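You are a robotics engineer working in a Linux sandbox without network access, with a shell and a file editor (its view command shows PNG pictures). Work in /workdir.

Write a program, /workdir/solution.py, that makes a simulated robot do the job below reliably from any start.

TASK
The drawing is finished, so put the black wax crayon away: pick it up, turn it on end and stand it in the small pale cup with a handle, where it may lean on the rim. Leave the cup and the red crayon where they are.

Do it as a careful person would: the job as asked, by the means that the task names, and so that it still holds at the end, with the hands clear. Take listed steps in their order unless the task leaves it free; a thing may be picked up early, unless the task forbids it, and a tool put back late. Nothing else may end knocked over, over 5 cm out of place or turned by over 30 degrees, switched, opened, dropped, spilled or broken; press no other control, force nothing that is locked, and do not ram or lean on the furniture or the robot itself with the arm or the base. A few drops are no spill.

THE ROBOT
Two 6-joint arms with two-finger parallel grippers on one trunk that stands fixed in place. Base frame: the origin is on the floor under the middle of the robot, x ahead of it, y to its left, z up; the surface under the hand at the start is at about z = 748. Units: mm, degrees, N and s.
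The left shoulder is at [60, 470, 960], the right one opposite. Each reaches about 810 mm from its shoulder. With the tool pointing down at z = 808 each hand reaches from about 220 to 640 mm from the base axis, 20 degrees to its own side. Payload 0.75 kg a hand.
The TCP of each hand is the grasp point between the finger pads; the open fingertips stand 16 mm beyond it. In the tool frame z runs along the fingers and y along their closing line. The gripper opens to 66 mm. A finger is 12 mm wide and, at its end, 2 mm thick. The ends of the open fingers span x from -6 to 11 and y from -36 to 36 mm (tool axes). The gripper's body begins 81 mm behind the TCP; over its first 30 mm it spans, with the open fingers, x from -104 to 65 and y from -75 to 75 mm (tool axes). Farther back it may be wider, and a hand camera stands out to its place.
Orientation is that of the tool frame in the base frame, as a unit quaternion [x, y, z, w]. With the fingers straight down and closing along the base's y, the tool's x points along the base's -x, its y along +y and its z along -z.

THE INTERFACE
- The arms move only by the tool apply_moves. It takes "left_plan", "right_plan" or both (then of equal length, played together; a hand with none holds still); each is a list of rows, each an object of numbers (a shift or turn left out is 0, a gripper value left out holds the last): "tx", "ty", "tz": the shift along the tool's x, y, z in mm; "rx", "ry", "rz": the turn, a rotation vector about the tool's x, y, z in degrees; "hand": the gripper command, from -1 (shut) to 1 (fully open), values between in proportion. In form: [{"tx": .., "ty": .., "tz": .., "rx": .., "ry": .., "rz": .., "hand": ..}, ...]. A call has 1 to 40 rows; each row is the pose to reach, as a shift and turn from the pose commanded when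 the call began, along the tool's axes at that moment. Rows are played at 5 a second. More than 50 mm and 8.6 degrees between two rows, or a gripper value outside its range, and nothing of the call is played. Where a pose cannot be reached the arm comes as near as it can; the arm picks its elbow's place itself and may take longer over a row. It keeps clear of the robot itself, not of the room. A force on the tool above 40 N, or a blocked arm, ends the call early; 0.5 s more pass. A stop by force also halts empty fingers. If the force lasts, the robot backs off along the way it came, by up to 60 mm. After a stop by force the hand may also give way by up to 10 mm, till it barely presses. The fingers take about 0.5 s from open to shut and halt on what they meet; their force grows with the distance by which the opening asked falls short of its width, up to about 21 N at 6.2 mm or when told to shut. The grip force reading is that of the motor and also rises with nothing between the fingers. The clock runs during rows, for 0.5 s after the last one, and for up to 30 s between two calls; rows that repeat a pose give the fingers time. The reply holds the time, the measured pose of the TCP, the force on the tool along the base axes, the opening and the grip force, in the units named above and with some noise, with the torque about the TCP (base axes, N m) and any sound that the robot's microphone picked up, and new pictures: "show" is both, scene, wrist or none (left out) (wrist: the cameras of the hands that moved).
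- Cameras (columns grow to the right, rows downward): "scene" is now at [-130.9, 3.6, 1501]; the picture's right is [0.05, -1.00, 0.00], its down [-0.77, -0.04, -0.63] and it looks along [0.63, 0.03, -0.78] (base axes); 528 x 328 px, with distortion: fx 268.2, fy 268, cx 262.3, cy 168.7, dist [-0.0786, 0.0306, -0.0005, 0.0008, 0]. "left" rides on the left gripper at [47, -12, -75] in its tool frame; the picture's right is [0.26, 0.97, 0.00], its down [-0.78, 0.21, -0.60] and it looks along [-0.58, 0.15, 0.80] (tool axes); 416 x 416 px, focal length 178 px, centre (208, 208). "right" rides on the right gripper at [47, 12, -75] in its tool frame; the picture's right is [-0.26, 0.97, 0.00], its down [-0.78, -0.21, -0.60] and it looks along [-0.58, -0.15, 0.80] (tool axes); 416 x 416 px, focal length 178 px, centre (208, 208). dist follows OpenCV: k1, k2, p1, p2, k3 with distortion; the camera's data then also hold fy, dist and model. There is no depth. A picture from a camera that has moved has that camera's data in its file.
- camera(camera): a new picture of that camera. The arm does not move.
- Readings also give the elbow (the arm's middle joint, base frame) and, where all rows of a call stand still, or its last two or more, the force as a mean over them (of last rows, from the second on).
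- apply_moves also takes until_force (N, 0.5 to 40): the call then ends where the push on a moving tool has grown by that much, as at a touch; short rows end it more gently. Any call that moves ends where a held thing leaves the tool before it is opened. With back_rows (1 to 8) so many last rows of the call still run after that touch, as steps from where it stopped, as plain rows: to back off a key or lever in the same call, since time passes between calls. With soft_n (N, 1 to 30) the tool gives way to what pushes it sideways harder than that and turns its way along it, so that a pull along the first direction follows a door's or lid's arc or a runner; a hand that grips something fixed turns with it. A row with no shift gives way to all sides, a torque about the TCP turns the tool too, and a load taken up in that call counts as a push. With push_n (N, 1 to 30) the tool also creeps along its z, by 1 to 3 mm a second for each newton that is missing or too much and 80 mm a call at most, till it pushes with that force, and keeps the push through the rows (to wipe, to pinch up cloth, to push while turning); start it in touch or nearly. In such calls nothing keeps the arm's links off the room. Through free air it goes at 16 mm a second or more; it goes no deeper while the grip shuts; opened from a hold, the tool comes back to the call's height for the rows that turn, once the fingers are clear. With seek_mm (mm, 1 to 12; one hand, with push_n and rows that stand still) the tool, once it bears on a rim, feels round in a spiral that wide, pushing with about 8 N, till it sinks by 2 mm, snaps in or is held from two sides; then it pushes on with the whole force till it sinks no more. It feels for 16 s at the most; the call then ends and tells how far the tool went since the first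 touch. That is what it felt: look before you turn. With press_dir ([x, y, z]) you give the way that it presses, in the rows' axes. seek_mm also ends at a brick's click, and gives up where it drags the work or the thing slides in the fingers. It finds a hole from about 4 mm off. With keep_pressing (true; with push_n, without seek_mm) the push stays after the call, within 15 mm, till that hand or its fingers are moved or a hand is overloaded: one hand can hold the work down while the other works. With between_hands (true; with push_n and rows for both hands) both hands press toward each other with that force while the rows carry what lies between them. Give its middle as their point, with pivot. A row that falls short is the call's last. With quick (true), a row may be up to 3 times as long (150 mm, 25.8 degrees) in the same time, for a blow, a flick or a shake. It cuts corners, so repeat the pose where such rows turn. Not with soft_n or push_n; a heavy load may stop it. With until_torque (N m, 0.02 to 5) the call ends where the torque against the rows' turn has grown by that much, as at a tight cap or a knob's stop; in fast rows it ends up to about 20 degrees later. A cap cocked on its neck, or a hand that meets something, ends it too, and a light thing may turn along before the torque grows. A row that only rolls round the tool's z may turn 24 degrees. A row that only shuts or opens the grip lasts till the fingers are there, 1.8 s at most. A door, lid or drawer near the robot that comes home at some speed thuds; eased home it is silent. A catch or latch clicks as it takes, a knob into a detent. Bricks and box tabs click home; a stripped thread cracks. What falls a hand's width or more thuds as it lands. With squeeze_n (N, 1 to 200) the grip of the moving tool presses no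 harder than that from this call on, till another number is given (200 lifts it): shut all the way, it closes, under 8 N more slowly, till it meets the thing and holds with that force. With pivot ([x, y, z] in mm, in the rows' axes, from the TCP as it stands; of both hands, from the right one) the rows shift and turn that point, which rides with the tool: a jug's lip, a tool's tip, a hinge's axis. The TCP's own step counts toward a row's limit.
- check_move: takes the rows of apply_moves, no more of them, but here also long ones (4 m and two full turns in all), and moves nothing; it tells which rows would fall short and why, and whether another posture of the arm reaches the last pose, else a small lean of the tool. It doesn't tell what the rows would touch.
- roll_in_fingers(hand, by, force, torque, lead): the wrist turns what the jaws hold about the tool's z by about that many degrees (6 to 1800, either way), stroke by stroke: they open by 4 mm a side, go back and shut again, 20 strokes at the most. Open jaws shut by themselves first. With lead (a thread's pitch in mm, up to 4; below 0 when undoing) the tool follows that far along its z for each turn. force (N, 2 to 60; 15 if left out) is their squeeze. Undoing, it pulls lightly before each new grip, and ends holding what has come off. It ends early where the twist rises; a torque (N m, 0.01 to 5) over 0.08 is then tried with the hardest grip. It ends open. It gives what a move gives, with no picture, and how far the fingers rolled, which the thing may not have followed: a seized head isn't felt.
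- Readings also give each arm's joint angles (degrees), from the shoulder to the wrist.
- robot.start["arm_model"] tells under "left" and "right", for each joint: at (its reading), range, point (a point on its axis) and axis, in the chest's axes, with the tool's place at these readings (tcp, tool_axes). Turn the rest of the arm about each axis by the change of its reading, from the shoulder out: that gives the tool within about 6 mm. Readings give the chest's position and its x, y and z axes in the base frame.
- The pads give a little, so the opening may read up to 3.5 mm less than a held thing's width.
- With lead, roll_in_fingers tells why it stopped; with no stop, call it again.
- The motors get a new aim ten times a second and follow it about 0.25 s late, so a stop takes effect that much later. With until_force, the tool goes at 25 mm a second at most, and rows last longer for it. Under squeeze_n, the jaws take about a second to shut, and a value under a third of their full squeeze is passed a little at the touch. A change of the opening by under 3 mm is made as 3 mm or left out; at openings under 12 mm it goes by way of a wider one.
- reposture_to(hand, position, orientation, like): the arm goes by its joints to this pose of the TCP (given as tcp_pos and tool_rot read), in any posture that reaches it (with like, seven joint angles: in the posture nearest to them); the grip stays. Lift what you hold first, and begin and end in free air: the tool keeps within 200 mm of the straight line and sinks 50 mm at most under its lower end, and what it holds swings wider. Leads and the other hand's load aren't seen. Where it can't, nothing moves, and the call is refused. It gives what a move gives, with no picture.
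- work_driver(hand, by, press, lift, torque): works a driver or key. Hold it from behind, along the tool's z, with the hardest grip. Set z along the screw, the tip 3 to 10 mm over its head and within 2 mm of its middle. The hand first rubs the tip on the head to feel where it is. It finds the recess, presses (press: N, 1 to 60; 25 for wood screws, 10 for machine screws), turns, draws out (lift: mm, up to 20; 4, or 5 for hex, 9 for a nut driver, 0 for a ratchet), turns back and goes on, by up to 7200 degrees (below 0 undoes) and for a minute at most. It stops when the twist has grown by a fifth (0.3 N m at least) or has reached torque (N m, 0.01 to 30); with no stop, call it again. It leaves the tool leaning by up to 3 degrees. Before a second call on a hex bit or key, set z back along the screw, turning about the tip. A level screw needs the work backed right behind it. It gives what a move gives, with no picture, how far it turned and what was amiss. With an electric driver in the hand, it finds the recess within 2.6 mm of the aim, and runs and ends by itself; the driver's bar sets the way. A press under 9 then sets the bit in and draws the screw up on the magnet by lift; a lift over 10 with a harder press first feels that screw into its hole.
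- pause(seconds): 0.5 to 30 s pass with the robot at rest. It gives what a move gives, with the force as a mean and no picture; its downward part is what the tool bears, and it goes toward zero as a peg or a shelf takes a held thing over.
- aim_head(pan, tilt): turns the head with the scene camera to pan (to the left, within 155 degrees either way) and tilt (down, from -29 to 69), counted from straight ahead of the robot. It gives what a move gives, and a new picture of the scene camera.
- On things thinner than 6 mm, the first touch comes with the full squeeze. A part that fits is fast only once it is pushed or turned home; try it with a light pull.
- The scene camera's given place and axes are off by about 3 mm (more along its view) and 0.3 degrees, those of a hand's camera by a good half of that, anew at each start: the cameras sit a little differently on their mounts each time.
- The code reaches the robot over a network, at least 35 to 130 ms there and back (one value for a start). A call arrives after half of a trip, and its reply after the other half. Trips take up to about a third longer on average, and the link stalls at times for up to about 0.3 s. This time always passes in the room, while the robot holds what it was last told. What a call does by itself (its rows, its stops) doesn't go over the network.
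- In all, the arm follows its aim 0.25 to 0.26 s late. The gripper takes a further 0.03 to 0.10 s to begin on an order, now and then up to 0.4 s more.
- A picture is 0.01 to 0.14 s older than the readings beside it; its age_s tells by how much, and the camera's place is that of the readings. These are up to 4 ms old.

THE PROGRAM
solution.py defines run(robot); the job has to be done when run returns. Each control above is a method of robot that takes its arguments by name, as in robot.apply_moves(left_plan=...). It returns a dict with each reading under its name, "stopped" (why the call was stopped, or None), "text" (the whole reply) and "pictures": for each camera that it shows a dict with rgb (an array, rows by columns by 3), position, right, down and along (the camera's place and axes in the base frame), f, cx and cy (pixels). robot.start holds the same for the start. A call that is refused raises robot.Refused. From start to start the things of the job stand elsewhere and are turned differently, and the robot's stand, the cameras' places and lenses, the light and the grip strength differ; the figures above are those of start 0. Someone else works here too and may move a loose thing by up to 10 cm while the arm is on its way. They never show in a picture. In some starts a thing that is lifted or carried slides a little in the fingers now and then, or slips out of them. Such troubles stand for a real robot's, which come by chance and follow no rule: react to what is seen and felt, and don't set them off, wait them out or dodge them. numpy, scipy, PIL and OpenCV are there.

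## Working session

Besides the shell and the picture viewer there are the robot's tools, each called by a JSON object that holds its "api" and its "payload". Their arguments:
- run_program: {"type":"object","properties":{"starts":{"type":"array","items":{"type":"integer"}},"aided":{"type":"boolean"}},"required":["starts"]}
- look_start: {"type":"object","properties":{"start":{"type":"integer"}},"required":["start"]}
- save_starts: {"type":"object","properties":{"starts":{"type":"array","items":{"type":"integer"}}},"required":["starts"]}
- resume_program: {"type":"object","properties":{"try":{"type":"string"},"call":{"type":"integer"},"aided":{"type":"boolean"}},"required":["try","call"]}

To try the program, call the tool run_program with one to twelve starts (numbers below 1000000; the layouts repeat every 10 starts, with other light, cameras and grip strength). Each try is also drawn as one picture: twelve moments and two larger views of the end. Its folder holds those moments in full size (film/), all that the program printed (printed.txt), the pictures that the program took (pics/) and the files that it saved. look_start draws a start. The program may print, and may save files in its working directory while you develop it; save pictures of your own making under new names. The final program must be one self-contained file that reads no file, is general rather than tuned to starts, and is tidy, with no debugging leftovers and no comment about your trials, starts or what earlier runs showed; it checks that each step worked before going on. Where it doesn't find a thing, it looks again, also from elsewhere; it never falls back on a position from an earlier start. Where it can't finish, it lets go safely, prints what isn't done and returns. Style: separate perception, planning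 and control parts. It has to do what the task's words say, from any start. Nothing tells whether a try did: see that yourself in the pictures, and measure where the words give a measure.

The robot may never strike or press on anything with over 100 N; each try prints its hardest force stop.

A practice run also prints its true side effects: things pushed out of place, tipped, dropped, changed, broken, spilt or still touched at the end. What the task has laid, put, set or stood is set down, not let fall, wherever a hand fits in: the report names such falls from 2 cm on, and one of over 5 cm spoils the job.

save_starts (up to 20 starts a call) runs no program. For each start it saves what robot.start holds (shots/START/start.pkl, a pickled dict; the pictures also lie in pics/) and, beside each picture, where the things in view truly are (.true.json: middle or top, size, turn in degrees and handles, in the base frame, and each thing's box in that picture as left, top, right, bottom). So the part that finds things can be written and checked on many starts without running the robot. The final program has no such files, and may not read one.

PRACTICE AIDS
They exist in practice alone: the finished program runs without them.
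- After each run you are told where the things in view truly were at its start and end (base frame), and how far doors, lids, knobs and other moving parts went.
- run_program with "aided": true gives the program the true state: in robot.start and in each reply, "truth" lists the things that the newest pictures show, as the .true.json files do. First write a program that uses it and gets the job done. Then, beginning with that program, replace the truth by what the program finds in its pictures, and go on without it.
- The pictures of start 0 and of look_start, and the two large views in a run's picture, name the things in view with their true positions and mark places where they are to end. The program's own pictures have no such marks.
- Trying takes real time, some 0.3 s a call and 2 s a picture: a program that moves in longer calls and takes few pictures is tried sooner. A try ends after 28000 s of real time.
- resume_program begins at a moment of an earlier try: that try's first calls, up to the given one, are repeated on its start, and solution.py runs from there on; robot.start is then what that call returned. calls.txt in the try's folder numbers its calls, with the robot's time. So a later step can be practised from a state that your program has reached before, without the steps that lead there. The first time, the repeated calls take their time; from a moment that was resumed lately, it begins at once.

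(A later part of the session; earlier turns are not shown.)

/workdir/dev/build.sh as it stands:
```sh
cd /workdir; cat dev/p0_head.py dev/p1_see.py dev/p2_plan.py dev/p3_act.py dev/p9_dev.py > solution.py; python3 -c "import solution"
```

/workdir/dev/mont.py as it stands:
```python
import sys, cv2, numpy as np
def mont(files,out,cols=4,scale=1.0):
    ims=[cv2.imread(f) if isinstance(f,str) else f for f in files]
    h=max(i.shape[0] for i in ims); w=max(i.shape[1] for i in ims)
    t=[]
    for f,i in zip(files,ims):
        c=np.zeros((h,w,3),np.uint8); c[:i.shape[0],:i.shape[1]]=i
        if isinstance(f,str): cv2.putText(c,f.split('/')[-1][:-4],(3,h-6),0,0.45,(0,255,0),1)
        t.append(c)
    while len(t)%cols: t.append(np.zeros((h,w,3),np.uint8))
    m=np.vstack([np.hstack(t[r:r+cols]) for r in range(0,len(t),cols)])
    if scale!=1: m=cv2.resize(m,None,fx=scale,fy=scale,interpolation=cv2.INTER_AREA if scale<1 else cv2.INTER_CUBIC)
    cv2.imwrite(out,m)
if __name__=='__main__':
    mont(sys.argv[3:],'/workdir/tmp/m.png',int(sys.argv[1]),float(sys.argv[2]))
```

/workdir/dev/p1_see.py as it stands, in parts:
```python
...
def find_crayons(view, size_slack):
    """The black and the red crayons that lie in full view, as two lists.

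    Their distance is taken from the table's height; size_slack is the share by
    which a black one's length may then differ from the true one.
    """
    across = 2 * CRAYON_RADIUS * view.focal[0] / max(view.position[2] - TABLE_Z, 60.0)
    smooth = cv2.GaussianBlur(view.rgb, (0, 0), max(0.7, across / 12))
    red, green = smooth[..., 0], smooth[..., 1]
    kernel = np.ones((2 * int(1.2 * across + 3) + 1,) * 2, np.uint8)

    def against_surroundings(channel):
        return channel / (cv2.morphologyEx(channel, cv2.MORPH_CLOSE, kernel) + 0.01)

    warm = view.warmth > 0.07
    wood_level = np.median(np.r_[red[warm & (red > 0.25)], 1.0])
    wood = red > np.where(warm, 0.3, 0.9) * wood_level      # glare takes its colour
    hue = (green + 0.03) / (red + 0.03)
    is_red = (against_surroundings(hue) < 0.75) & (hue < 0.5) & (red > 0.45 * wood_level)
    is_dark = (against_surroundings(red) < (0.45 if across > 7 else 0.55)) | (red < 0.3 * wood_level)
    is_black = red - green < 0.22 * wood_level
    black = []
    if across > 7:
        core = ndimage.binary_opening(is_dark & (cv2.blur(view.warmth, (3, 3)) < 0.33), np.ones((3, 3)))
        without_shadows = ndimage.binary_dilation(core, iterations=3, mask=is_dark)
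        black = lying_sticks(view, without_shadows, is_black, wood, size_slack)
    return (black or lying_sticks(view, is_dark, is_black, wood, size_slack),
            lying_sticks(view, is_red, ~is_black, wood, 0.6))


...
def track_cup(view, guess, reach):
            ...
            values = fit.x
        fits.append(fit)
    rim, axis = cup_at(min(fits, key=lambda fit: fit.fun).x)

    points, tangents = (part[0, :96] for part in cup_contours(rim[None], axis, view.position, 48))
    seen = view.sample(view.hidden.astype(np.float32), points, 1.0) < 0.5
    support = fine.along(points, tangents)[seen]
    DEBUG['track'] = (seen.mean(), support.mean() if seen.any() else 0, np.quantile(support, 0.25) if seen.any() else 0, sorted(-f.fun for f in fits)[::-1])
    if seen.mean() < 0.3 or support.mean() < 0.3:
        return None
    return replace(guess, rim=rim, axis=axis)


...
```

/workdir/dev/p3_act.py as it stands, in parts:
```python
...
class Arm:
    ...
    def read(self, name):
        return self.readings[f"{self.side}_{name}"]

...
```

```bash
cd /workdir/dev; cat p3_act.py; cat p9_dev.py
```

```text
# ------------------------------------------------------------------- control

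ROUNDS = 14                 # of looking at the table and acting on what is seen
ROWS_PER_CALL = 24


class Setback(Exception):
    """A step didn't work; the job goes on with a new look at the table."""


class Arm:
    """Moves one arm, and knows what it was last told and what it holds."""

    def __init__(self, robot, side):
        self.robot, self.side, self.readings = robot, side, robot.start
        self.kinematics = Kinematics(robot.start["arm_model"][side], np.array(robot.start["chest position"]))
        self.hold = self.hold_as_picked = None
        self.tried = []
        self.aim_where_it_is()

    def read(self, name):
        return self.readings[f"{self.side}_{name}"]

    @property
    def position(self):
        return np.array(self.read("tcp_pos"))

    @property
    def axes(self):
        return Rotation.from_quat(self.read("tool_rot")).as_matrix()

    @property
    def pose(self):
        return replace(self.aim, position=self.position)

    @property
    def has_crayon_between_fingers(self):
        return 5.0 < self.read("opening") < 14.0

    def in_base(self, points):
        return self.position + points @ self.axes.T

    def aim_where_it_is(self):
        self.aim_axes = self.axes
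        heading, fingers = heading_of(self.aim_axes[:, 1]) + 90.0, self.aim_axes[:, 2]
        self.aim = Pose(self.position, heading, np.degrees(np.arctan2(fingers @ level(heading), -fingers[2])))

    def plan_for(self, rows, opening=None):
        shifts = (rows[:, :3] - self.aim.position) @ self.aim_axes
        turns = Rotation.from_matrix(self.aim_axes.T @ tool_axes(rows[:, 3], rows[:, 4])).as_rotvec(degrees=True)
        for last, turn in zip(turns, turns[1:]):
            if last @ turn < -90.0 ** 2:
                turn -= 360.0 * unit(turn)      # goes on past half a turn
        hand = {} if opening is None else {"hand": 2.0 * opening / FULL_OPENING - 1.0}
        return {f"{self.side}_plan": [dict(zip(("tx", "ty", "tz", "rx", "ry", "rz"), row), **hand)
                                      for row in np.c_[shifts, turns].tolist()]}

    def can_follow(self, poses):
        """Whether the robot, too, finds the poses in reach and clear of its body."""
        rows = sample_path([self.aim, *poses], step=80.0, turn=25.0)[1:41]
        return len(rows) == 0 or "fall short" not in self.robot.check_move(**self.plan_for(rows))["text"]

    def follow(self, poses, opening=None, still_rows=1):
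        """Goes through the poses; a stop or the loss of the crayon is a setback."""
        path = sample_path([self.aim, *poses])
        path = np.r_[path[1:], path[-1:].repeat(still_rows, 0)]
        for rows in np.array_split(path, np.ceil(len(path) / ROWS_PER_CALL)):
            self.readings = self.robot.apply_moves(**self.plan_for(rows, opening))
            self.aim = Pose(rows[-1, :3], *rows[-1, 3:])
            self.aim_axes = self.aim.axes
            trouble = self.readings["stopped"]
            if "out of reach" in self.readings["text"]:
                trouble = "a pose was out of reach"
            if trouble:
                self.aim_where_it_is()
            if self.hold is not None and not self.has_crayon_between_fingers:
                self.hold, trouble = None, "the crayon has left the fingers"
            if trouble:
                raise Setback(trouble)

    def step_to(self, pose, opening=None):
        """Moves to a pose near by, aiming past it by as much as the soft joints now trail."""
        heading = self.aim.heading + wrap(pose.heading - self.aim.heading)
        self.follow([Pose(self.aim.position + pose.position - self.position, heading, pose.tilt)], opening)

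    def reach(self, pose, tolerance, opening=None):
        for _ in range(3):
            self.step_to(pose, opening)
            if np.linalg.norm(pose.position - self.position) < tolerance:
                break

    def touch_down(self, lowest):
        """Sinks in short steps, to that height at most; True where the hand comes to bear on something."""
        free_forces = []
        for _ in range(30):
            height = self.position[2]
            if height < lowest:
                break
            self.follow([self.aim.shifted(-2.5 * UP)], still_rows=2)
            force = self.read("mean force")[2]
            if force > np.median(free_forces or [14.0]) + 4.0:
                self.follow([self.aim.shifted(2.5 * UP)])
                return True
            if height - self.position[2] > 1.8:
                free_forces.append(force)
        return False

    def swing_to(self, pose):
        """Goes to a pose by the joints, for when no straight way leads there."""
        self.readings = self.robot.reposture_to(
            hand=self.side, position=pose.position.tolist(), orientation=Rotation.from_matrix(pose.axes).as_quat().tolist(),
            like=self.robot.start[f"{self.side}_joint angles"])
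        self.aim_where_it_is()

    def grip(self):
        self.follow([], 0.0, still_rows=4)
        if not self.has_crayon_between_fingers:
            self.let_go(PICK_OPENING)
            raise Setback("the fingers didn't close on the crayon")
        self.hold = self.hold_as_picked = Hold.as_picked(self.aim.tilt)

    def let_go(self, opening):
        self.hold = None
        self.follow([], opening, still_rows=5)
        if self.read("opening") < opening - 5.0:
            raise Setback("the fingers didn't open")

    def look(self, check_hold=False):
        """A view from the hand's camera, in which the fingers and their load hide what lies behind them."""
        view = View(self.robot.camera(camera=self.side)["pictures"][self.side])
        for hull in finger_hulls(self.read("opening")):
            view.hide(self.in_base(hull))
        if check_hold:
            picked = self.hold_as_picked
            length = free_length(view, self.in_base(picked.pinch), self.axes @ picked.direction)
            DEBUG['length'] = length
            if length is not None:
                self.hold = picked.as_seen((view.position - self.position) @ self.axes, length)
        if self.hold is not None:
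            view.hide(self.in_base(self.hold.outline()), 2)
        return view


class Job:
    """Looks at the table and acts on what it sees, until the crayon stands in the cup."""

    def __init__(self, robot):
        self.robot = robot
        self.arms = {side: Arm(robot, side) for side in ("left", "right")}
        self.layout = Layout(None, None, [])
        self.not_found_at = []
        self.crayon_seen_in_cup = False

    @property
    def holder(self):
        return next((arm for arm in self.arms.values() if arm.hold is not None), None)

    def planner(self, arm):
        return Planner(arm.kinematics, self.layout, arm.tried)

    def run(self):
        for _ in range(ROUNDS):
            try:
                if self.look_and_act():
                    break
            except (Setback, self.robot.Refused) as setback:
                print(f"Looking again: {setback}.")
        else:
            self.stop_safely()
        print("The black crayon stands in the cup." if self.crayon_seen_in_cup else
              "Not done: the black crayon doesn't stand in the cup.")

    def look_and_act(self):
        """One round; True where it finds the job done."""
        self.park_arms()
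        self.survey()
        if self.crayon_seen_in_cup and self.layout.crayon is None:
            return True
        if self.layout.cup is None:
            self.scout("cup")
        if self.holder is None:
            if self.layout.crayon is None and self.look_into_cup():
                return True
            if self.layout.crayon is None:
                self.scout("crayon")
            self.fetch()
        if self.holder is not None:
            self.deliver(self.holder)
        return False

    def stop_safely(self):
        if self.holder is not None:
            with suppress(Setback, self.robot.Refused):
                self.park(self.holder)
                self.lay_down(self.holder)
        with suppress(Setback, self.robot.Refused):
            self.park_arms()

    # Travelling

    def travel(self, arm, goal, opening=None, onward=()):
        """Takes the arm to the goal, if there is a way there and on through the onward poses."""
        route = self.planner(arm).route(arm.aim, goal, opening or arm.read("opening"), arm.hold)
        if route is None or not arm.can_follow(route + [replace(pose, heading=route[-1].heading) for pose in onward]):
            return False
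        arm.follow(route, opening)
        return True

    def park(self, arm):
        goal = park_pose(arm.kinematics.shoulder)
        if arm.aim.is_like(goal):
            return
        clear = TRAVEL_HEIGHTS[0] + (0.0 if arm.hold is None else 55.0 * (arm.aim.tilt < 0.0))
        with suppress(Setback):
            if arm.position[2] < clear - 15.0:
                arm.follow([arm.aim.raised_to(clear + 10.0)])
        if not self.travel(arm, goal):
            with suppress(Setback):
                arm.follow([arm.aim.shifted(0.25 * (goal.position - arm.position)).raised_to(TRAVEL_HEIGHTS[-1])])
            arm.swing_to(goal)

    def park_arms(self):
        for arm in self.arms.values():
            self.park(arm)

    # Finding the things

    def is_trusted(self, place):
        """False where a hand's camera has twice failed to confirm what was seen from afar."""
        return sum(np.linalg.norm(place - other) < 20.0 for other in self.not_found_at) < 2

    def take_in(self, view):
        """Fills the gaps in the layout from a view of the table."""
        black, red = crayons_from_afar(view)
        self.layout.others = self.layout.others or red
        self.layout.crayon = self.layout.crayon or next((one for one in black if self.is_trusted(one.centre)), None)
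        self.layout.cup = self.layout.cup or next((one for one in find_cups(view) if self.is_trusted(one.rim)), None)

    def survey(self):
        """Finds the things anew with the head's camera."""
        earlier, self.layout = self.layout, Layout(None, None, [])
        self.take_in(View(self.robot.aim_head(pan=0.0, tilt=55.0)["pictures"]["scene"]))
        self.layout.others = self.layout.others or earlier.others

    def scout(self, missing):
        """Looks over the table with the free hands until the missing thing is found."""
        for arm in self.arms.values():
            for pose in scouting_poses(arm.kinematics.shoulder) if arm.hold is None else ():
                if getattr(self.layout, missing) is None and self.travel(arm, pose, FULL_OPENING):
                    self.take_in(arm.look())
            self.park(arm)
        if getattr(self.layout, missing) is None:
            self.not_found_at.clear()
            raise Setback(f"the {missing} wasn't found")

    def look_into_cup(self):
        """Whether the crayon is seen to stand in the cup."""
        options = ranked((cost, arm, pose) for arm in self.arms.values()
                         for cost, pose in self.planner(arm).insertions(Hold.as_picked(28.0)))
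        for _, arm, pose in options:
            if self.travel(arm, insertion_stages(self.layout.cup, pose)[0], FULL_OPENING):
                arm.tried.append(pose)
                view = arm.look()
                self.crayon_seen_in_cup = stands_in_cup(view, self.confirm_cup(view))
                self.park(arm)
                break
        return self.crayon_seen_in_cup

    def confirm_cup(self, view):
        """The cup as a hand's camera sees it near where the layout has it."""
        cup = track_cup(view, self.layout.cup, 45.0)
        if cup is None:
            self.not_found_at.append(self.layout.cup.rim)
            raise Setback("the cup isn't where it was seen")
        return cup

    @staticmethod
    def follow_cup(view, cup, reach):
        cup = track_cup(view, cup, reach)
        if cup is None:
            raise Setback("the cup was lost from sight")
        return cup

    # Picking up

    def fetch(self):
        """Picks the crayon up, or, where the hand has no room for that, rakes it into the open."""
        planners = {side: self.planner(arm) for side, arm in self.arms.items()}
        for _, side, pose, stroke in ways_to_fetch(planners, self.layout.crayon):
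            arm = self.arms[side]
            if self.travel(arm, look_pose(pose), FULL_OPENING, [pose]):
                arm.tried.append(pose)
                self.come_down(arm, pose)
                return self.rake(arm, stroke) if stroke else self.pick_up(arm)
        raise Setback("no hand can get at the crayon")

    def come_down(self, arm, pose):
        """Sets the fingertips on the table at the pose, steering by the crayon as the hand sees it."""
        crayon = self.layout.crayon
        for distance, angle, height in ((45.0, 15.0, 48.0), (22.0, 6.0, 27.0), (12.0, 5.0, 11.0)):
            seen = crayon_close_by(arm.look())
            if seen is None or not seen.is_near(crayon, distance, angle):
                self.not_found_at.append(self.layout.crayon.centre)
                raise Setback("the crayon isn't where it was seen")
            self.crayon_seen_in_cup = False
            pose, crayon = pose.following(crayon, seen), seen
            arm.reach(pose.shifted(height * UP), 7.0, PICK_OPENING)
        if not arm.touch_down(pose.position[2] - 12.0) or arm.position[2] > pose.position[2] + 7.0:
            raise Setback("the fingers didn't meet the table beside the crayon")

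    @staticmethod
    def rake(arm, stroke):
        start = arm.pose.shifted(1.5 * UP)
        for drawn in np.linspace(0.0, stroke, int(stroke / 8.0) + 1)[1:]:
            arm.step_to(start.shifted(drawn * level(start.heading)))
        arm.follow([arm.aim.shifted(30.0 * UP - 5.0 * level(start.heading))])

    @staticmethod
    def pick_up(arm):
        arm.grip()
        arm.follow([look_pose(arm.pose).shifted(10.0 * UP)])
        arm.look(check_hold=True)

    # Setting down

    def deliver(self, arm):
        """Stands the held crayon in the cup, or lays it down where this arm can't do that."""
        for _, pose in self.planner(arm).insertions(arm.hold):
            first, *onward = insertion_stages(self.layout.cup, pose)
            if self.travel(arm, first, onward=[*onward, pose]):
                arm.tried.append(pose)
                return self.stand_in_cup(arm, self.steer_into_cup(arm, pose.heading, pose.tilt))
        self.lay_down(arm)

    def steer_into_cup(self, arm, heading, tilt):
        """Brings the crayon's end into the cup stage by stage, steering by the rim; returns the cup as last seen."""
        pitch = arm.hold.pitch
        cup = self.confirm_cup(arm.look(check_hold=True))
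        for stage, reach in enumerate((25.0, 15.0, 12.0, 12.0), 1):
            for _ in range(3):
                if abs(arm.hold.pitch - pitch) > 14.0:
                    raise Setback("the crayon has turned in the fingers")
                goal = insertion_stages(cup, insertion_pose(cup, arm.hold, heading, tilt))[stage]
                arm.reach(goal, 6.0) if stage < 4 else arm.step_to(goal)
                earlier, cup = cup, self.follow_cup(arm.look(check_hold=stage == 1), cup, reach)
                if np.linalg.norm(cup.rim - earlier.rim) < 0.4 * reach:
                    break
            else:
                raise Setback("the cup doesn't stand still")
        return cup

    def stand_in_cup(self, arm, cup):
        """Sets the crayon on the cup's floor, the fingers staying over the rim, and lets go."""
        arm.touch_down(cup.rim[2] + 9.0 - (arm.axes @ arm.hold.pinch)[2])
        arm.let_go(RELEASE_OPENING)
        arm.follow([retreat_pose(arm.pose)])
        view = arm.look()
        self.crayon_seen_in_cup = stands_in_cup(view, self.follow_cup(view, cup, 20.0))

    def lay_down(self, arm):
        for _, pose in self.planner(arm).layings(arm.hold):
            if self.travel(arm, look_pose(pose), onward=[pose]):
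                arm.reach(pose.shifted(35.0 * UP), 10.0)
                arm.touch_down(pose.position[2] - 35.0)
                return arm.let_go(PICK_OPENING)
        raise Setback("there is no room to lay the crayon down")


def run(robot):
    Job(robot).run()


import pickle, inspect
np.set_printoptions(precision=1, suppress=True, linewidth=220)
_run = run
class Spy:
    def __init__(s, robot):
        s.robot, s.start, s.Refused = robot, robot.start, robot.Refused
        s.log = [dict(call='start', tag='start', rep=dict(robot.start))]
        s.txt = open('trace.txt', 'w')
    def note(s, *a): print(*a, file=s.txt, flush=True)
    def flush(s):
        if DEBUG: s.note('    dbg', {k: (np.round(np.array(v[:3], float) * 100) if isinstance(v, tuple) else v) for k, v in DEBUG.items()}); DEBUG.clear()
    def __getattr__(s, name):
        def call(**kw):
            s.flush()
            fr = inspect.currentframe().f_back; names = []; loc = {}
            while fr is not None and fr.f_code.co_name != 'run':
                names.append(fr.f_code.co_name)
                for k, v in fr.f_locals.items():
                    if k in ('stage', 'height', 'cup', 'crayon') and fr.f_code.co_name in ('stand_in_cup', 'steer_into_cup', 'come_down'): loc.setdefault(k, v)
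                    if isinstance(v, Arm): loc.setdefault('arm', v)
                fr = fr.f_back
            tag = '<'.join(n for n in names if n not in ('follow', 'step_to', 'look_and_act', 'park_arms', '<genexpr>'))
            rep = getattr(s.robot, name)(**kw)
            arm = loc.get('arm'); side = arm and arm.side
            e = dict(call=name, tag=tag, side=side, rep=dict(rep), stage=loc.get('stage'), height=loc.get('height'))
            if arm: e.update(aim=arm.aim.as_row(), hold=arm.hold and (arm.hold.pinch, arm.hold.end), arm_readings={k: v for k, v in arm.readings.items() if k != 'pictures'})
            if loc.get('cup') is not None: e['cup'] = (loc['cup'].rim, loc['cup'].axis)
            s.log.append(e)
            line = [len(s.log) - 1, name, tag, side, rep.get('time_s')]
            if name == 'apply_moves':
                line += [len(kw[side + '_plan']), np.array(rep[side + '_tcp_pos']), 'F', np.array(rep[side + '_wrist_force']), 'o', rep[side + '_opening']]
                line += [l for l in rep['text'].split('\n') if not l.startswith(('time_s', 'left', 'right', 'chest', 'head')) or 'reach' in l]
            if name == 'check_move': line.append(rep['text'][:200])
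            if name in ('camera', 'aim_head'):
                if loc.get('cup') is not None: line += ['cup', loc['cup'].rim]
                if loc.get('crayon') is not None: line += ['cr', loc['crayon'].centre, round(loc['crayon'].heading)]
                line += [(t.get('centre', t.get('top')), t['yaw'], t.get('tilt')) for t in rep.get('truth') or [] if t['name'] == 'wax crayon' and t['yaw'] != -170 or 'top' in t]
            s.note(*line)
            return rep
        return call
def run(robot):
    spy = Spy(robot)
    try: _run(spy)
    finally:
        spy.flush(); pickle.dump(spy.log, open('log.pkl', 'wb'))
```

```bash
cd /workdir/dev; python3 - <<'E'
import re
s=open('p1_see.py').read()
s=s.replace("(hue < 0.5) & (red > 0.45 * wood_level)","(hue < 0.58) & (red > 0.3 * wood_level)")
s=s.replace("if seen.mean() < 0.3 or support.mean() < 0.3:","if seen.mean() < 0.3 or support.mean() < 0.36 or np.quantile(support, 0.25) < 0.2:")
open('p1_see.py','w').write(s)
E
cat t_log.py t_survey.py t_scene.py t_neg.py; ls ../runs | tail -20; ls ../tmp | head -30
```

```text
import sys,time,pickle,glob; sys.path.insert(0,'dev')
from mont import mont
np.set_printoptions(precision=1,suppress=True,linewidth=200)
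class _U(pickle.Unpickler):
    def find_class(s,m,n):
        try: return super().find_class(m,n)
        except Exception: return globals()[n]
def entries(pattern):
    for d in sorted(glob.glob(pattern),key=lambda s:(s.split('_')[0],int(s.split('start')[-1]))):
        try: log=_U(open(d+'/log.pkl','rb')).load()
        except Exception as x: continue
        for i,e in enumerate(log):
            if 'call' in e: yield d.split('/')[-1].replace('_start','/')+':%d'%i,e
def hview(e):
    s=e['side']; r=e['arm_readings']; v=View(e['rep']['pictures'][s]); P=np.array(r[s+'_tcp_pos']); R=Rotation.from_quat(r[s+'_tool_rot']).as_matrix()
    for h in finger_hulls(r[s+'_opening']): v.hide(P+h@R.T)
    return v,P,R
def draw(v,n=''):
    im=(v.rgb[:,:,::-1]*255).astype(np.uint8).copy()
    cs,_=cv2.findContours(v.hidden.astype(np.uint8),cv2.RETR_LIST,cv2.CHAIN_APPROX_NONE); cv2.drawContours(im,cs,-1,(255,255,0),1)
    cv2.putText(im,n,(5,im.shape[0]-6),0,0.5,(0,255,255),1)
    return im
def black(e):
    T=[t for t in e['rep'].get('truth') or [] if t['name']=='wax crayon' and not (t['yaw']==-170 and t['tilt']==0)]
    return T[0] if T else None
def truecup(e):
    T=[t for t in e['rep'].get('truth') or [] if 'top' in t]
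    return T[0] if T else None
cnt=0;S=[]
for n,e in entries(sys.argv[1]):
    if e['call']=='aim_head':
        v=View(e['rep']['pictures']['scene']); b,r=crayons_from_afar(v); cups=find_cups(v); t=black(e); tc=truecup(e); cnt+=1
        lying=t is not None and t['centre'][2]<760
        okb=(len(b)==1 and np.linalg.norm(b[0].centre-t['centre'])<16) if lying else not b
        okc=cups and tc and np.linalg.norm(cups[0].rim[:2]-tc['top'][:2])<16
        S.append(DEBUG['find_cup'])
        if not(okb and okc and len(r)==1): print(n,'black',t and t['centre'],[c.centre for c in b],'red',len(r),'cup',tc and tc['top'],[c.rim for c in cups])
S=np.array(S)*100; print(cnt,np.sort(S[:,0])[:8],np.sort(S[:,1])[-8:])
import pickle,json,time,glob,sys
np.set_printoptions(precision=1,suppress=True,linewidth=200)
E1=[];E2=[];S=[]
for s in sorted(int(x.split('/')[1]) for x in glob.glob('shots/*')):
    d=pickle.load(open(f'shots/{s}/start.pkl','rb'))
    T=json.load(open(f'shots/{s%10}/pics/000_scene.true.json'))['things']
    top=[t for t in T if 'top' in t][0]; cr=[t for t in T if t['name']=='wax crayon'][0]
    v=View(d['pictures']['scene']); t0=time.time()
    b,r=find_crayons(v,0.35); cup=(find_cups(v)+[None])[0]
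    b=[crayon_at(p,v.position)[0] for p in b]
    ce=None if cup is None else cup.rim[:2]-top['top'][:2]
    he=None if cup is None or cup.handle is None else round(wrap(cup.handle-top['yaw']))
    be=[(c.centre[:2]-cr['centre'][:2],round(wrap(2*(c.heading-cr['yaw']+90))/2)) for c in b]
    S.append(DEBUG['find_cup'])
    if ce is not None: E1.append(ce)
    if b: E2.append(be[0][0])
    if len(b)!=1 or len(r)!=1 or ce is None or (he is not None and abs(he)>15) or np.abs(ce).max()>14 or np.abs(be[0][0]).max()>14:
        print(s,'cup',ce,he,np.round(np.array(DEBUG['find_cup'])*100),np.round(np.array(DEBUG['handle'])*100),'black',be,'red',len(r),round(time.time()-t0,2))
print(np.mean(E1,0),np.std(E1,0),np.mean(E2,0),np.std(E2,0)); S=np.array(S)*100; print(np.sort(S[:,0])[:8],np.sort(S[:,1])[-8:])
rng=np.random.default_rng(0); pos=[]; neg=[]; ims=[]
for n,e in entries(sys.argv[1]):
    if e['call']=='camera' and 'steer_into_cup' in e['tag'] and e.get('stage') in (None,1,2):
        v,P,R=hview(e); v.hide(P+Hold(*e['hold']).outline()@R.T,2)
        t=np.r_[truecup(e)['top'][:2],806.]; reach={None:45.,1:25.,2:15.}[e['stage']]
        g=Cup(t,UP) if e['stage'] is None else Cup(*e['cup'])
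        c=track_cup(v,g,reach); pos.append(DEBUG['track'][:3])
        for k in range(2):
            g2=replace(g,rim=g.rim+rng.uniform(reach,100)*level(rng.uniform(0,360)))
            c2=track_cup(v,g2,reach)
            if c2 is not None and np.linalg.norm(c2.rim-c.rim)>8:
                print(n,reach,(g2.rim-g.rim),c2.rim-c.rim,np.array(DEBUG['track'][:3])*100); neg.append(DEBUG['track'][:3])
                im=draw(v,n)
                for p in v.project(cup_contours(c2.rim[None],c2.axis,v.position,48)[0][0]): cv2.circle(im,tuple(p.astype(int)),1,(0,255,0),-1)
                ims.append(im)
pos=np.array(pos)*100; print(len(pos),np.sort(pos,0)[:6].T)
if ims: mont(ims[:12],'tmp/m.png',4,.9)
010_start17
010_start18
010_start19
010_start20
010_start21
010_start22
010_start25
010_start26
011_start13
011_start14
011_start16
011_start18
011_start20
011_start23
011_start24
011_start26
011_start27
011_start28
011_start29
011_start30
a.txt
b.txt
chk.py
lag.pkl
m.png
m0.png
m1.png
mc_head.py
ortho.py
t.py
t2.py
x.py
```

```bash
cd /workdir; nproc; cat dev/p0_head.py dev/p1_see.py dev/p2_plan.py dev/t_log.py dev/t_survey.py > tmp/t.py; cat dev/p0_head.py dev/p1_see.py dev/p2_plan.py dev/t_scene.py > tmp/t2.py; (time python3 tmp/t.py 'runs/01*') 2>&1 | tail -30; (time python3 tmp/t2.py) 2>&1 | tail -30
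```

```text
2
010/22:51 black [389.0, 337.0, 796.0] [] red 1 cup [387.0, 352.0, 755.0] [array([403., 353., 806.])]
011/13:16 black [228.0, -122.0, 754.0] [] red 1 cup [458.0, -12.0, 755.0] [array([459., -13., 806.]), array([419., -10., 806.])]
101 [29.5 30.7 30.9 34.2 34.5 34.7 34.8 35.4] [27.4 27.4 27.5 28.7 29.5 29.9 30.  30.3]

real	1m29.757s
user	1m11.233s
sys	0m16.049s
7 cup [ 1. -7.] -2 [43. 27.] [9. 6.] black [(array([  -1.1, -332.5]), -37), (array([-3.3, -0.3]), 0)] red 1 0.57
14 cup [-1.  6.] -5 [46. 33.] [6. 4.] black [(array([237.5, 171.5]), 70), (array([240.4, 300.9]), 69), (array([-2.5,  6.7]), 0)] red 1 0.59
35 cup [7. 6.] 1 [51. 41.] [9. 5.] black [(array([ 303.8, -128.3]), -43), (array([5.2, 5.1]), 1)] red 1 1.12
54 cup [2. 0.] -5 [50. 33.] [6. 5.] black [(array([219. , 136.8]), 68), (array([-0.5, -2.2]), 1)] red 1 0.94
62 cup [ 191. -305.] -52 [31. 31.] [7. 6.] black [(array([-4.7, -1.1]), 0)] red 1 1.1
64 cup [3. 1.] -5 [53. 31.] [26.  3.] black [(array([222.9, 158.9]), 69), (array([225.5, 285.6]), 69), (array([-0.9, -1.1]), 1)] red 1 1.09
72 cup [ 204. -469.] 148 [32. 30.] [9. 3.] black [(array([-11.9,  -5.7]), -2)] red 1 0.87
[  7.4 -13.3] [35.6 71.1] [14.2 -0.9] [62.7 57.9]
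[29.2 30.9 31.5 35.1 37.6 38.4 38.7 39.1] [36.6 36.7 36.9 36.9 37.8 37.9 39.5 40.6]

real	0m53.157s
user	0m45.316s
sys	0m5.814s
```

```bash
cd /workdir; sh dev/build.sh
```

```text
(no output)
```

{"api": "run_program", "payload": {"starts": [31,32,33,34,35,36,37,38,39,40,41,42], "aided": true}}

```text
start 31: the program ran to its end; ended at 84 s after 55 calls; force stops 0; side effects: none; picture: runs/012_start31/film.png
truly, at the start (base frame, mm): wax crayon middle [376.0, -103.0, 753.0], turned 47.0 degrees; espresso cup top [248.0, 45.0, 755.0], turned -120.0 degrees; espresso cup middle [239.0, 30.0, 777.0], turned -120.0 degrees; wax crayon middle [343.0, -301.0, 753.0], turned -170.0 degrees
truly, at the end (base frame, mm): wax crayon middle [247.0, 57.0, 793.0], turned -153.0 degrees; espresso cup top [248.0, 45.0, 755.0], turned -120.0 degrees; wax crayon middle [343.0, -301.0, 753.0], turned -170.0 degrees
The black crayon stands in the cup.

start 32: the program ran to its end; ended at 89 s after 59 calls; force stops 0; side effects: none; picture: runs/012_start32/film.png
truly, at the start (base frame, mm): wax crayon middle [457.0, 59.0, 753.0], turned -11.0 degrees; espresso cup top [387.0, 352.0, 755.0], turned -103.0 degrees; espresso cup middle [383.0, 335.0, 777.0], turned -103.0 degrees
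truly, at the end (base frame, mm): wax crayon middle [381.0, 338.0, 796.0], turned 173.0 degrees; espresso cup top [387.0, 352.0, 755.0], turned -103.0 degrees; espresso cup middle [383.0, 335.0, 777.0], turned -103.0 degrees; wax crayon middle [340.0, -78.0, 753.0], turned -170.0 degrees
Looking again: the crayon isn't where it was seen.
The black crayon stands in the cup.

start 33: the program ran to its end; ended at 104 s after 76 calls; force stops 0; side effects: none; picture: runs/012_start33/film.png
truly, at the start (base frame, mm): wax crayon middle [307.0, -81.0, 753.0], turned -111.0 degrees; espresso cup top [458.0, -12.0, 755.0], turned -63.0 degrees; wax crayon middle [471.0, -251.0, 753.0], turned -170.0 degrees; espresso cup middle [466.0, -27.0, 777.0], turned -63.0 degrees; mixed bouquet middle [771.0, -40.0, 1038.0], turned 90.0 degrees
truly, at the end (base frame, mm): wax crayon middle [461.0, -2.0, 793.0], turned -25.0 degrees; espresso cup top [458.0, -12.0, 755.0], turned -63.0 degrees; wax crayon middle [471.0, -251.0, 753.0], turned -170.0 degrees
The black crayon stands in the cup.

start 34: the program ran to its end; ended at 69 s after 51 calls; force stops 0; side effects: none; picture: runs/012_start34/film.png
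truly, at the start (base frame, mm): wax crayon middle [330.0, -246.0, 753.0], turned -69.0 degrees; espresso cup top [277.0, 10.0, 755.0], turned -150.0 degrees; espresso cup middle [262.0, 1.0, 777.0], turned -150.0 degrees; wax crayon middle [340.0, -328.0, 753.0], turned -170.0 degrees
truly, at the end (base frame, mm): wax crayon middle [273.0, 25.0, 796.0], turned 20.0 degrees; espresso cup top [277.0, 10.0, 755.0], turned -150.0 degrees; wax crayon middle [340.0, -328.0, 753.0], turned -170.0 degrees
The black crayon stands in the cup.

start 35: the program ran to its end; ended at 77 s after 55 calls; force stops 0; side effects: none; picture: runs/012_start35/film.png
truly, at the start (base frame, mm): wax crayon middle [270.0, 131.0, 753.0], turned 34.0 degrees; espresso cup top [376.0, 91.0, 755.0], turned 24.0 degrees; wax crayon middle [340.0, -92.0, 753.0], turned -170.0 degrees; espresso cup middle [392.0, 98.0, 777.0], turned 24.0 degrees
truly, at the end (base frame, mm): wax crayon middle [374.0, 79.0, 793.0], turned -21.0 degrees; espresso cup top [376.0, 91.0, 755.0], turned 24.0 degrees; espresso cup middle [392.0, 98.0, 777.0], turned 24.0 degrees; wax crayon middle [340.0, -92.0, 753.0], turned -170.0 degrees
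The black crayon stands in the cup.

start 36: the program ran to its end; ended at 87 s after 62 calls; force stops 0; side effects: none; picture: runs/012_start36/film.png
truly, at the start (base frame, mm): wax crayon middle [269.0, -49.0, 753.0], turned 60.0 degrees; espresso cup top [403.0, 84.0, 755.0], turned 22.0 degrees; wax crayon middle [390.0, -165.0, 753.0], turned -170.0 degrees; espresso cup middle [419.0, 90.0, 777.0], turned 22.0 degrees
truly, at the end (base frame, mm): wax crayon middle [411.0, 95.0, 794.0], turned -99.0 degrees; espresso cup top [402.0, 84.0, 755.0], turned 24.0 degrees; wax crayon middle [390.0, -165.0, 753.0], turned -170.0 degrees; espresso cup middle [418.0, 91.0, 777.0], turned 24.0 degrees
Looking again: the crayon isn't where it was seen.
The black crayon stands in the cup.

start 37: the program ran to its end; ended at 82 s after 58 calls; force stops 0; side effects: none; picture: runs/012_start37/film.png
truly, at the start (base frame, mm): wax crayon middle [384.0, -207.0, 753.0], turned 124.0 degrees; espresso cup top [286.0, 110.0, 755.0], turned 147.0 degrees; espresso cup middle [271.0, 120.0, 777.0], turned 147.0 degrees; wax crayon middle [340.0, -293.0, 753.0], turned -170.0 degrees; mixed bouquet middle [771.0, 10.0, 1038.0], turned 90.0 degrees
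truly, at the end (base frame, mm): wax crayon middle [280.0, 126.0, 796.0], turned -69.0 degrees; espresso cup top [286.0, 110.0, 755.0], turned 147.0 degrees; wax crayon middle [340.0, -293.0, 753.0], turned -170.0 degrees; espresso cup middle [271.0, 119.0, 777.0], turned 147.0 degrees
Looking again: the crayon isn't where it was seen.
The black crayon stands in the cup.

start 38: the program ran to its end; ended at 78 s after 52 calls; force stops 0; side effects: none; picture: runs/012_start38/film.png
truly, at the start (base frame, mm): wax crayon middle [375.0, 50.0, 753.0], turned -135.0 degrees; espresso cup top [356.0, 210.0, 755.0], turned -19.0 degrees; wax crayon middle [340.0, -52.0, 753.0], turned -170.0 degrees; espresso cup middle [373.0, 204.0, 777.0], turned -19.0 degrees; cut glass vase middle [770.0, -5.0, 866.0], turned 90.0 degrees
truly, at the end (base frame, mm): wax crayon middle [352.0, 209.0, 788.0], turned -23.0 degrees; espresso cup top [356.0, 210.0, 755.0], turned -19.0 degrees; espresso cup middle [373.0, 204.0, 777.0], turned -19.0 degrees
The black crayon stands in the cup.

start 39: the program ran to its end; ended at 103 s after 69 calls; force stops 0; side effects: none; picture: runs/012_start39/film.png
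truly, at the start (base frame, mm): wax crayon middle [306.0, -14.0, 753.0], turned -14.0 degrees; espresso cup top [328.0, 117.0, 755.0], turned -92.0 degrees; espresso cup middle [327.0, 100.0, 777.0], turned -92.0 degrees; wax crayon middle [309.0, -301.0, 753.0], turned -170.0 degrees
truly, at the end (base frame, mm): wax crayon middle [329.0, 119.0, 788.0], turned 149.0 degrees; espresso cup top [326.0, 118.0, 755.0], turned -85.0 degrees; wax crayon middle [309.0, -301.0, 753.0], turned -170.0 degrees; espresso cup middle [327.0, 100.0, 777.0], turned -85.0 degrees
The black crayon stands in the cup.

start 40: the program ran to its end; ended at 89 s after 59 calls; force stops 0; side effects: none; picture: runs/012_start40/film.png
truly, at the start (base frame, mm): wax crayon middle [301.0, -27.0, 753.0], turned 77.0 degrees; espresso cup top [415.0, 116.0, 755.0], turned 92.0 degrees; espresso cup middle [414.0, 134.0, 777.0], turned 92.0 degrees; wax crayon middle [340.0, -318.0, 753.0], turned -170.0 degrees
truly, at the end (base frame, mm): wax crayon middle [430.0, 115.0, 795.0], turned -2.0 degrees; espresso cup top [415.0, 116.0, 755.0], turned 92.0 degrees; wax crayon middle [340.0, -318.0, 753.0], turned -170.0 degrees; espresso cup middle [414.0, 134.0, 777.0], turned 92.0 degrees
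Looking again: the crayon isn't where it was seen.
The black crayon stands in the cup.

start 41: the program ran to its end; ended at 83 s after 57 calls; force stops 0; side effects: none; picture: runs/012_start41/film.png
truly, at the start (base frame, mm): wax crayon middle [376.0, -103.0, 753.0], turned 47.0 degrees; wax crayon middle [343.0, -301.0, 753.0], turned -170.0 degrees; espresso cup middle [239.0, 30.0, 777.0], turned -120.0 degrees
truly, at the end (base frame, mm): wax crayon middle [240.0, 61.0, 795.0], turned -144.0 degrees; wax crayon middle [343.0, -301.0, 753.0], turned -170.0 degrees
The black crayon stands in the cup.

start 42: the program ran to its end; ended at 72 s after 50 calls; force stops 0; side effects: none; picture: runs/012_start42/film.png
truly, at the start (base frame, mm): wax crayon middle [457.0, 59.0, 753.0], turned -11.0 degrees; espresso cup top [387.0, 352.0, 755.0], turned -103.0 degrees; espresso cup middle [383.0, 335.0, 777.0], turned -103.0 degrees
truly, at the end (base frame, mm): wax crayon middle [380.0, 343.0, 794.0], turned 137.0 degrees; espresso cup top [387.0, 352.0, 755.0], turned -103.0 degrees; espresso cup middle [383.0, 335.0, 777.0], turned -103.0 degrees; wax crayon middle [340.0, -78.0, 753.0], turned -170.0 degrees
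The black crayon stands in the cup.
```

```bash
cd /workdir; for s in 31 32 33 34 35 36 37 38 39 40 41 42; do echo "== $s"; grep -E "camera stand_in_cup|aim_head" runs/012_start$s/trace.txt | tail -2 | cut -c1-260; grep -o "'length': [^,}]*" runs/012_start$s/trace.txt | tr '\n' ' '; echo; done; cat dev/t_end.py dev/t_off.py
```

```text
== 31
5 aim_head survey None 7.7 ([376.0, -103.0, 753.0], 47.0, 0) ([248.0, 45.0, 755.0], -120.0, None)
55 aim_head survey None 84.3 ([247.0, 57.0, 793.0], -153.0, 63) ([248.0, 45.0, 755.0], -120.0, None)
'length': np.float64(67.5) 'length': np.float64(65.5) 'length': np.float64(65.5) 
== 32
14 aim_head survey None 20.7 ([493.0, 117.0, 754.0], -20.0, 27) ([387.0, 352.0, 755.0], -103.0, None)
59 aim_head survey None 88.6 ([381.0, 338.0, 796.0], 173.0, 70) ([387.0, 352.0, 755.0], -103.0, None)
'length': np.float64(67.0) 'length': np.float64(67.5) 'length': np.float64(68.0) 
== 33
31 aim_head survey None 42.6 ([280.0, -150.0, 753.0], -110.0, 15) ([458.0, -12.0, 755.0], -63.0, None)
76 aim_head survey None 103.8 ([461.0, -2.0, 793.0], -25.0, 61) ([458.0, -12.0, 755.0], -63.0, None)
'length': np.float64(69.5) 'length': np.float64(69.5) 'length': np.float64(70.0) 
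== 34
5 aim_head survey None 7.0 ([330.0, -246.0, 753.0], -69.0, 0) ([277.0, 10.0, 755.0], -150.0, None)
51 aim_head survey None 69.2 ([273.0, 25.0, 796.0], 20.0, 72) ([277.0, 10.0, 755.0], -150.0, None)
'length': np.float64(70.5) 'length': np.float64(69.5) 'length': np.float64(70.0) 
== 35
5 aim_head survey None 7.6 ([270.0, 131.0, 753.0], 34.0, 0) ([376.0, 91.0, 755.0], 24.0, None)
55 aim_head survey None 76.9 ([374.0, 79.0, 793.0], -21.0, 64) ([376.0, 91.0, 755.0], 24.0, None)
'length': np.float64(64.0) 'length': np.float64(64.0) 'length': np.float64(64.5) 
== 36
14 aim_head survey None 21.7 ([290.0, -114.0, 754.0], -128.0, 145) ([403.0, 84.0, 755.0], 22.0, None)
62 aim_head survey None 86.9 ([411.0, 95.0, 794.0], -99.0, 101) ([402.0, 84.0, 755.0], 24.0, None)
'length': np.float64(71.0) 'length': np.float64(71.0) 'length': np.float64(72.0) 
== 37
14 aim_head survey None 20.5 ([458.0, -265.0, 754.0], -165.0, 75) ([286.0, 110.0, 755.0], 147.0, None)
58 aim_head survey None 82.3 ([280.0, 126.0, 796.0], -69.0, 97) ([286.0, 110.0, 755.0], 147.0, None)
'length': np.float64(68.0) 'length': np.float64(66.5) 'length': np.float64(67.5) 'length': np.float64(67.0) 
== 38
5 aim_head survey None 7.2 ([375.0, 50.0, 753.0], -135.0, 0) ([356.0, 210.0, 755.0], -19.0, None)
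52 aim_head survey None 77.5 ([352.0, 209.0, 788.0], -23.0, 55) ([356.0, 210.0, 755.0], -19.0, None)
'length': np.float64(66.0) 'length': np.float64(67.0) 'length': np.float64(67.0) 
== 39
5 aim_head survey None 7.6 ([306.0, -14.0, 753.0], -14.0, 0) ([328.0, 117.0, 755.0], -92.0, None)
62 aim_head survey None 85.3 ([329.0, 119.0, 788.0], 149.0, 55) ([326.0, 118.0, 755.0], -85.0, None)
'length': None 'length': np.float64(66.0) 'length': np.float64(66.5) 'length': np.float64(66.5) 
== 40
14 aim_head survey None 23.7 ([336.0, -108.0, 754.0], -2.0, 92) ([415.0, 116.0, 755.0], 92.0, None)
59 aim_head survey None 89.0 ([430.0, 115.0, 795.0], -2.0, 91) ([415.0, 116.0, 755.0], 92.0, None)
'length': np.float64(69.5) 'length': np.float64(69.0) 'length': np.float64(68.0) 
== 41
5 aim_head survey None 7.3 ([376.0, -103.0, 753.0], 47.0, 0)
57 aim_head survey None 82.9 ([240.0, 61.0, 795.0], -144.0, 75) ([248.0, 46.0, 755.0], -120.0, None)
'length': np.float64(70.5) 'length': np.float64(69.0) 'length': np.float64(73.5) 'length': np.float64(69.5) 
== 42
5 aim_head survey None 5.7 ([457.0, 59.0, 753.0], -11.0, 0) ([387.0, 352.0, 755.0], -103.0, None)
50 aim_head survey None 72.2 ([380.0, 343.0, 794.0], 137.0, 61) ([387.0, 352.0, 755.0], -103.0, None)
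'length': np.float64(66.0) 'length': np.float64(65.5) 'length': np.float64(66.0) 
ims=[]
for n,e in entries(sys.argv[1]):
    if e['call']=='camera' and 'stand_in_cup' in e['tag']:
        v,P,R=hview(e); t=black(e); im=draw(v,n+' z%d'%t['centre'][2]); ims.append(im)
mont(ims[-12:],'tmp/m.png',4,0.9)
import collections
byrun=collections.defaultdict(list)
for n,e in entries(sys.argv[1]): byrun[n.split(':')[0]].append((n,e))
for run,L in byrun.items():
    pre=[(n,e) for n,e in L if e['call']=='camera' and e.get('stage')==4 and e.get('hold') is not None]
    post=[(n,e) for n,e in L if e['call']=='camera' and 'stand_in_cup' in e['tag'] and e.get('hold') is None]
    if not pre or not post: continue
    e=pre[-1][1]; f=post[-1][1]; A=np.array([-level(e['aim'][3]),np.cross(UP,-level(e['aim'][3])),UP])
    s=e['side']; r=e['arm_readings']; P=np.array(r[s+'_tcp_pos']); R=Rotation.from_quat(r[s+'_tool_rot']).as_matrix(); h=Hold(*e['hold'])
    top=np.array(truecup(e)['top'],float); rim=e['cup'][0]
    est=A@(P+R@(h.end-41.5*h.direction)-rim)+[0,0,51]
    td=[x for _,x in L if 'touch_down<stand_in_cup' in x['tag']]; lg=[x for _,x in L if 'let_go<stand_in_cup' in x['tag']][-1]
    sunk=P[2]-td[-1]['rep'][s+'_tcp_pos'][2] if td else 0
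    print(run,s[0],'tilt %.0f pitch %.0f len %.0f'%(e['aim'][4],h.pitch,h.length),'believed',est,'true',A@(np.array(black(e)['centre'])-top),'sunk %.0f'%sunk,'F %.0f'%max([x['rep'][s+'_wrist_force'][2] for x in td],default=0),'end',A@(np.array(black(f)['centre'])-top),'cup',np.array(truecup(f)['top'])[:2]-top[:2],truecup(f)['yaw']-truecup(e)['yaw'], 'axis',A@e['cup'][1]*57)
```

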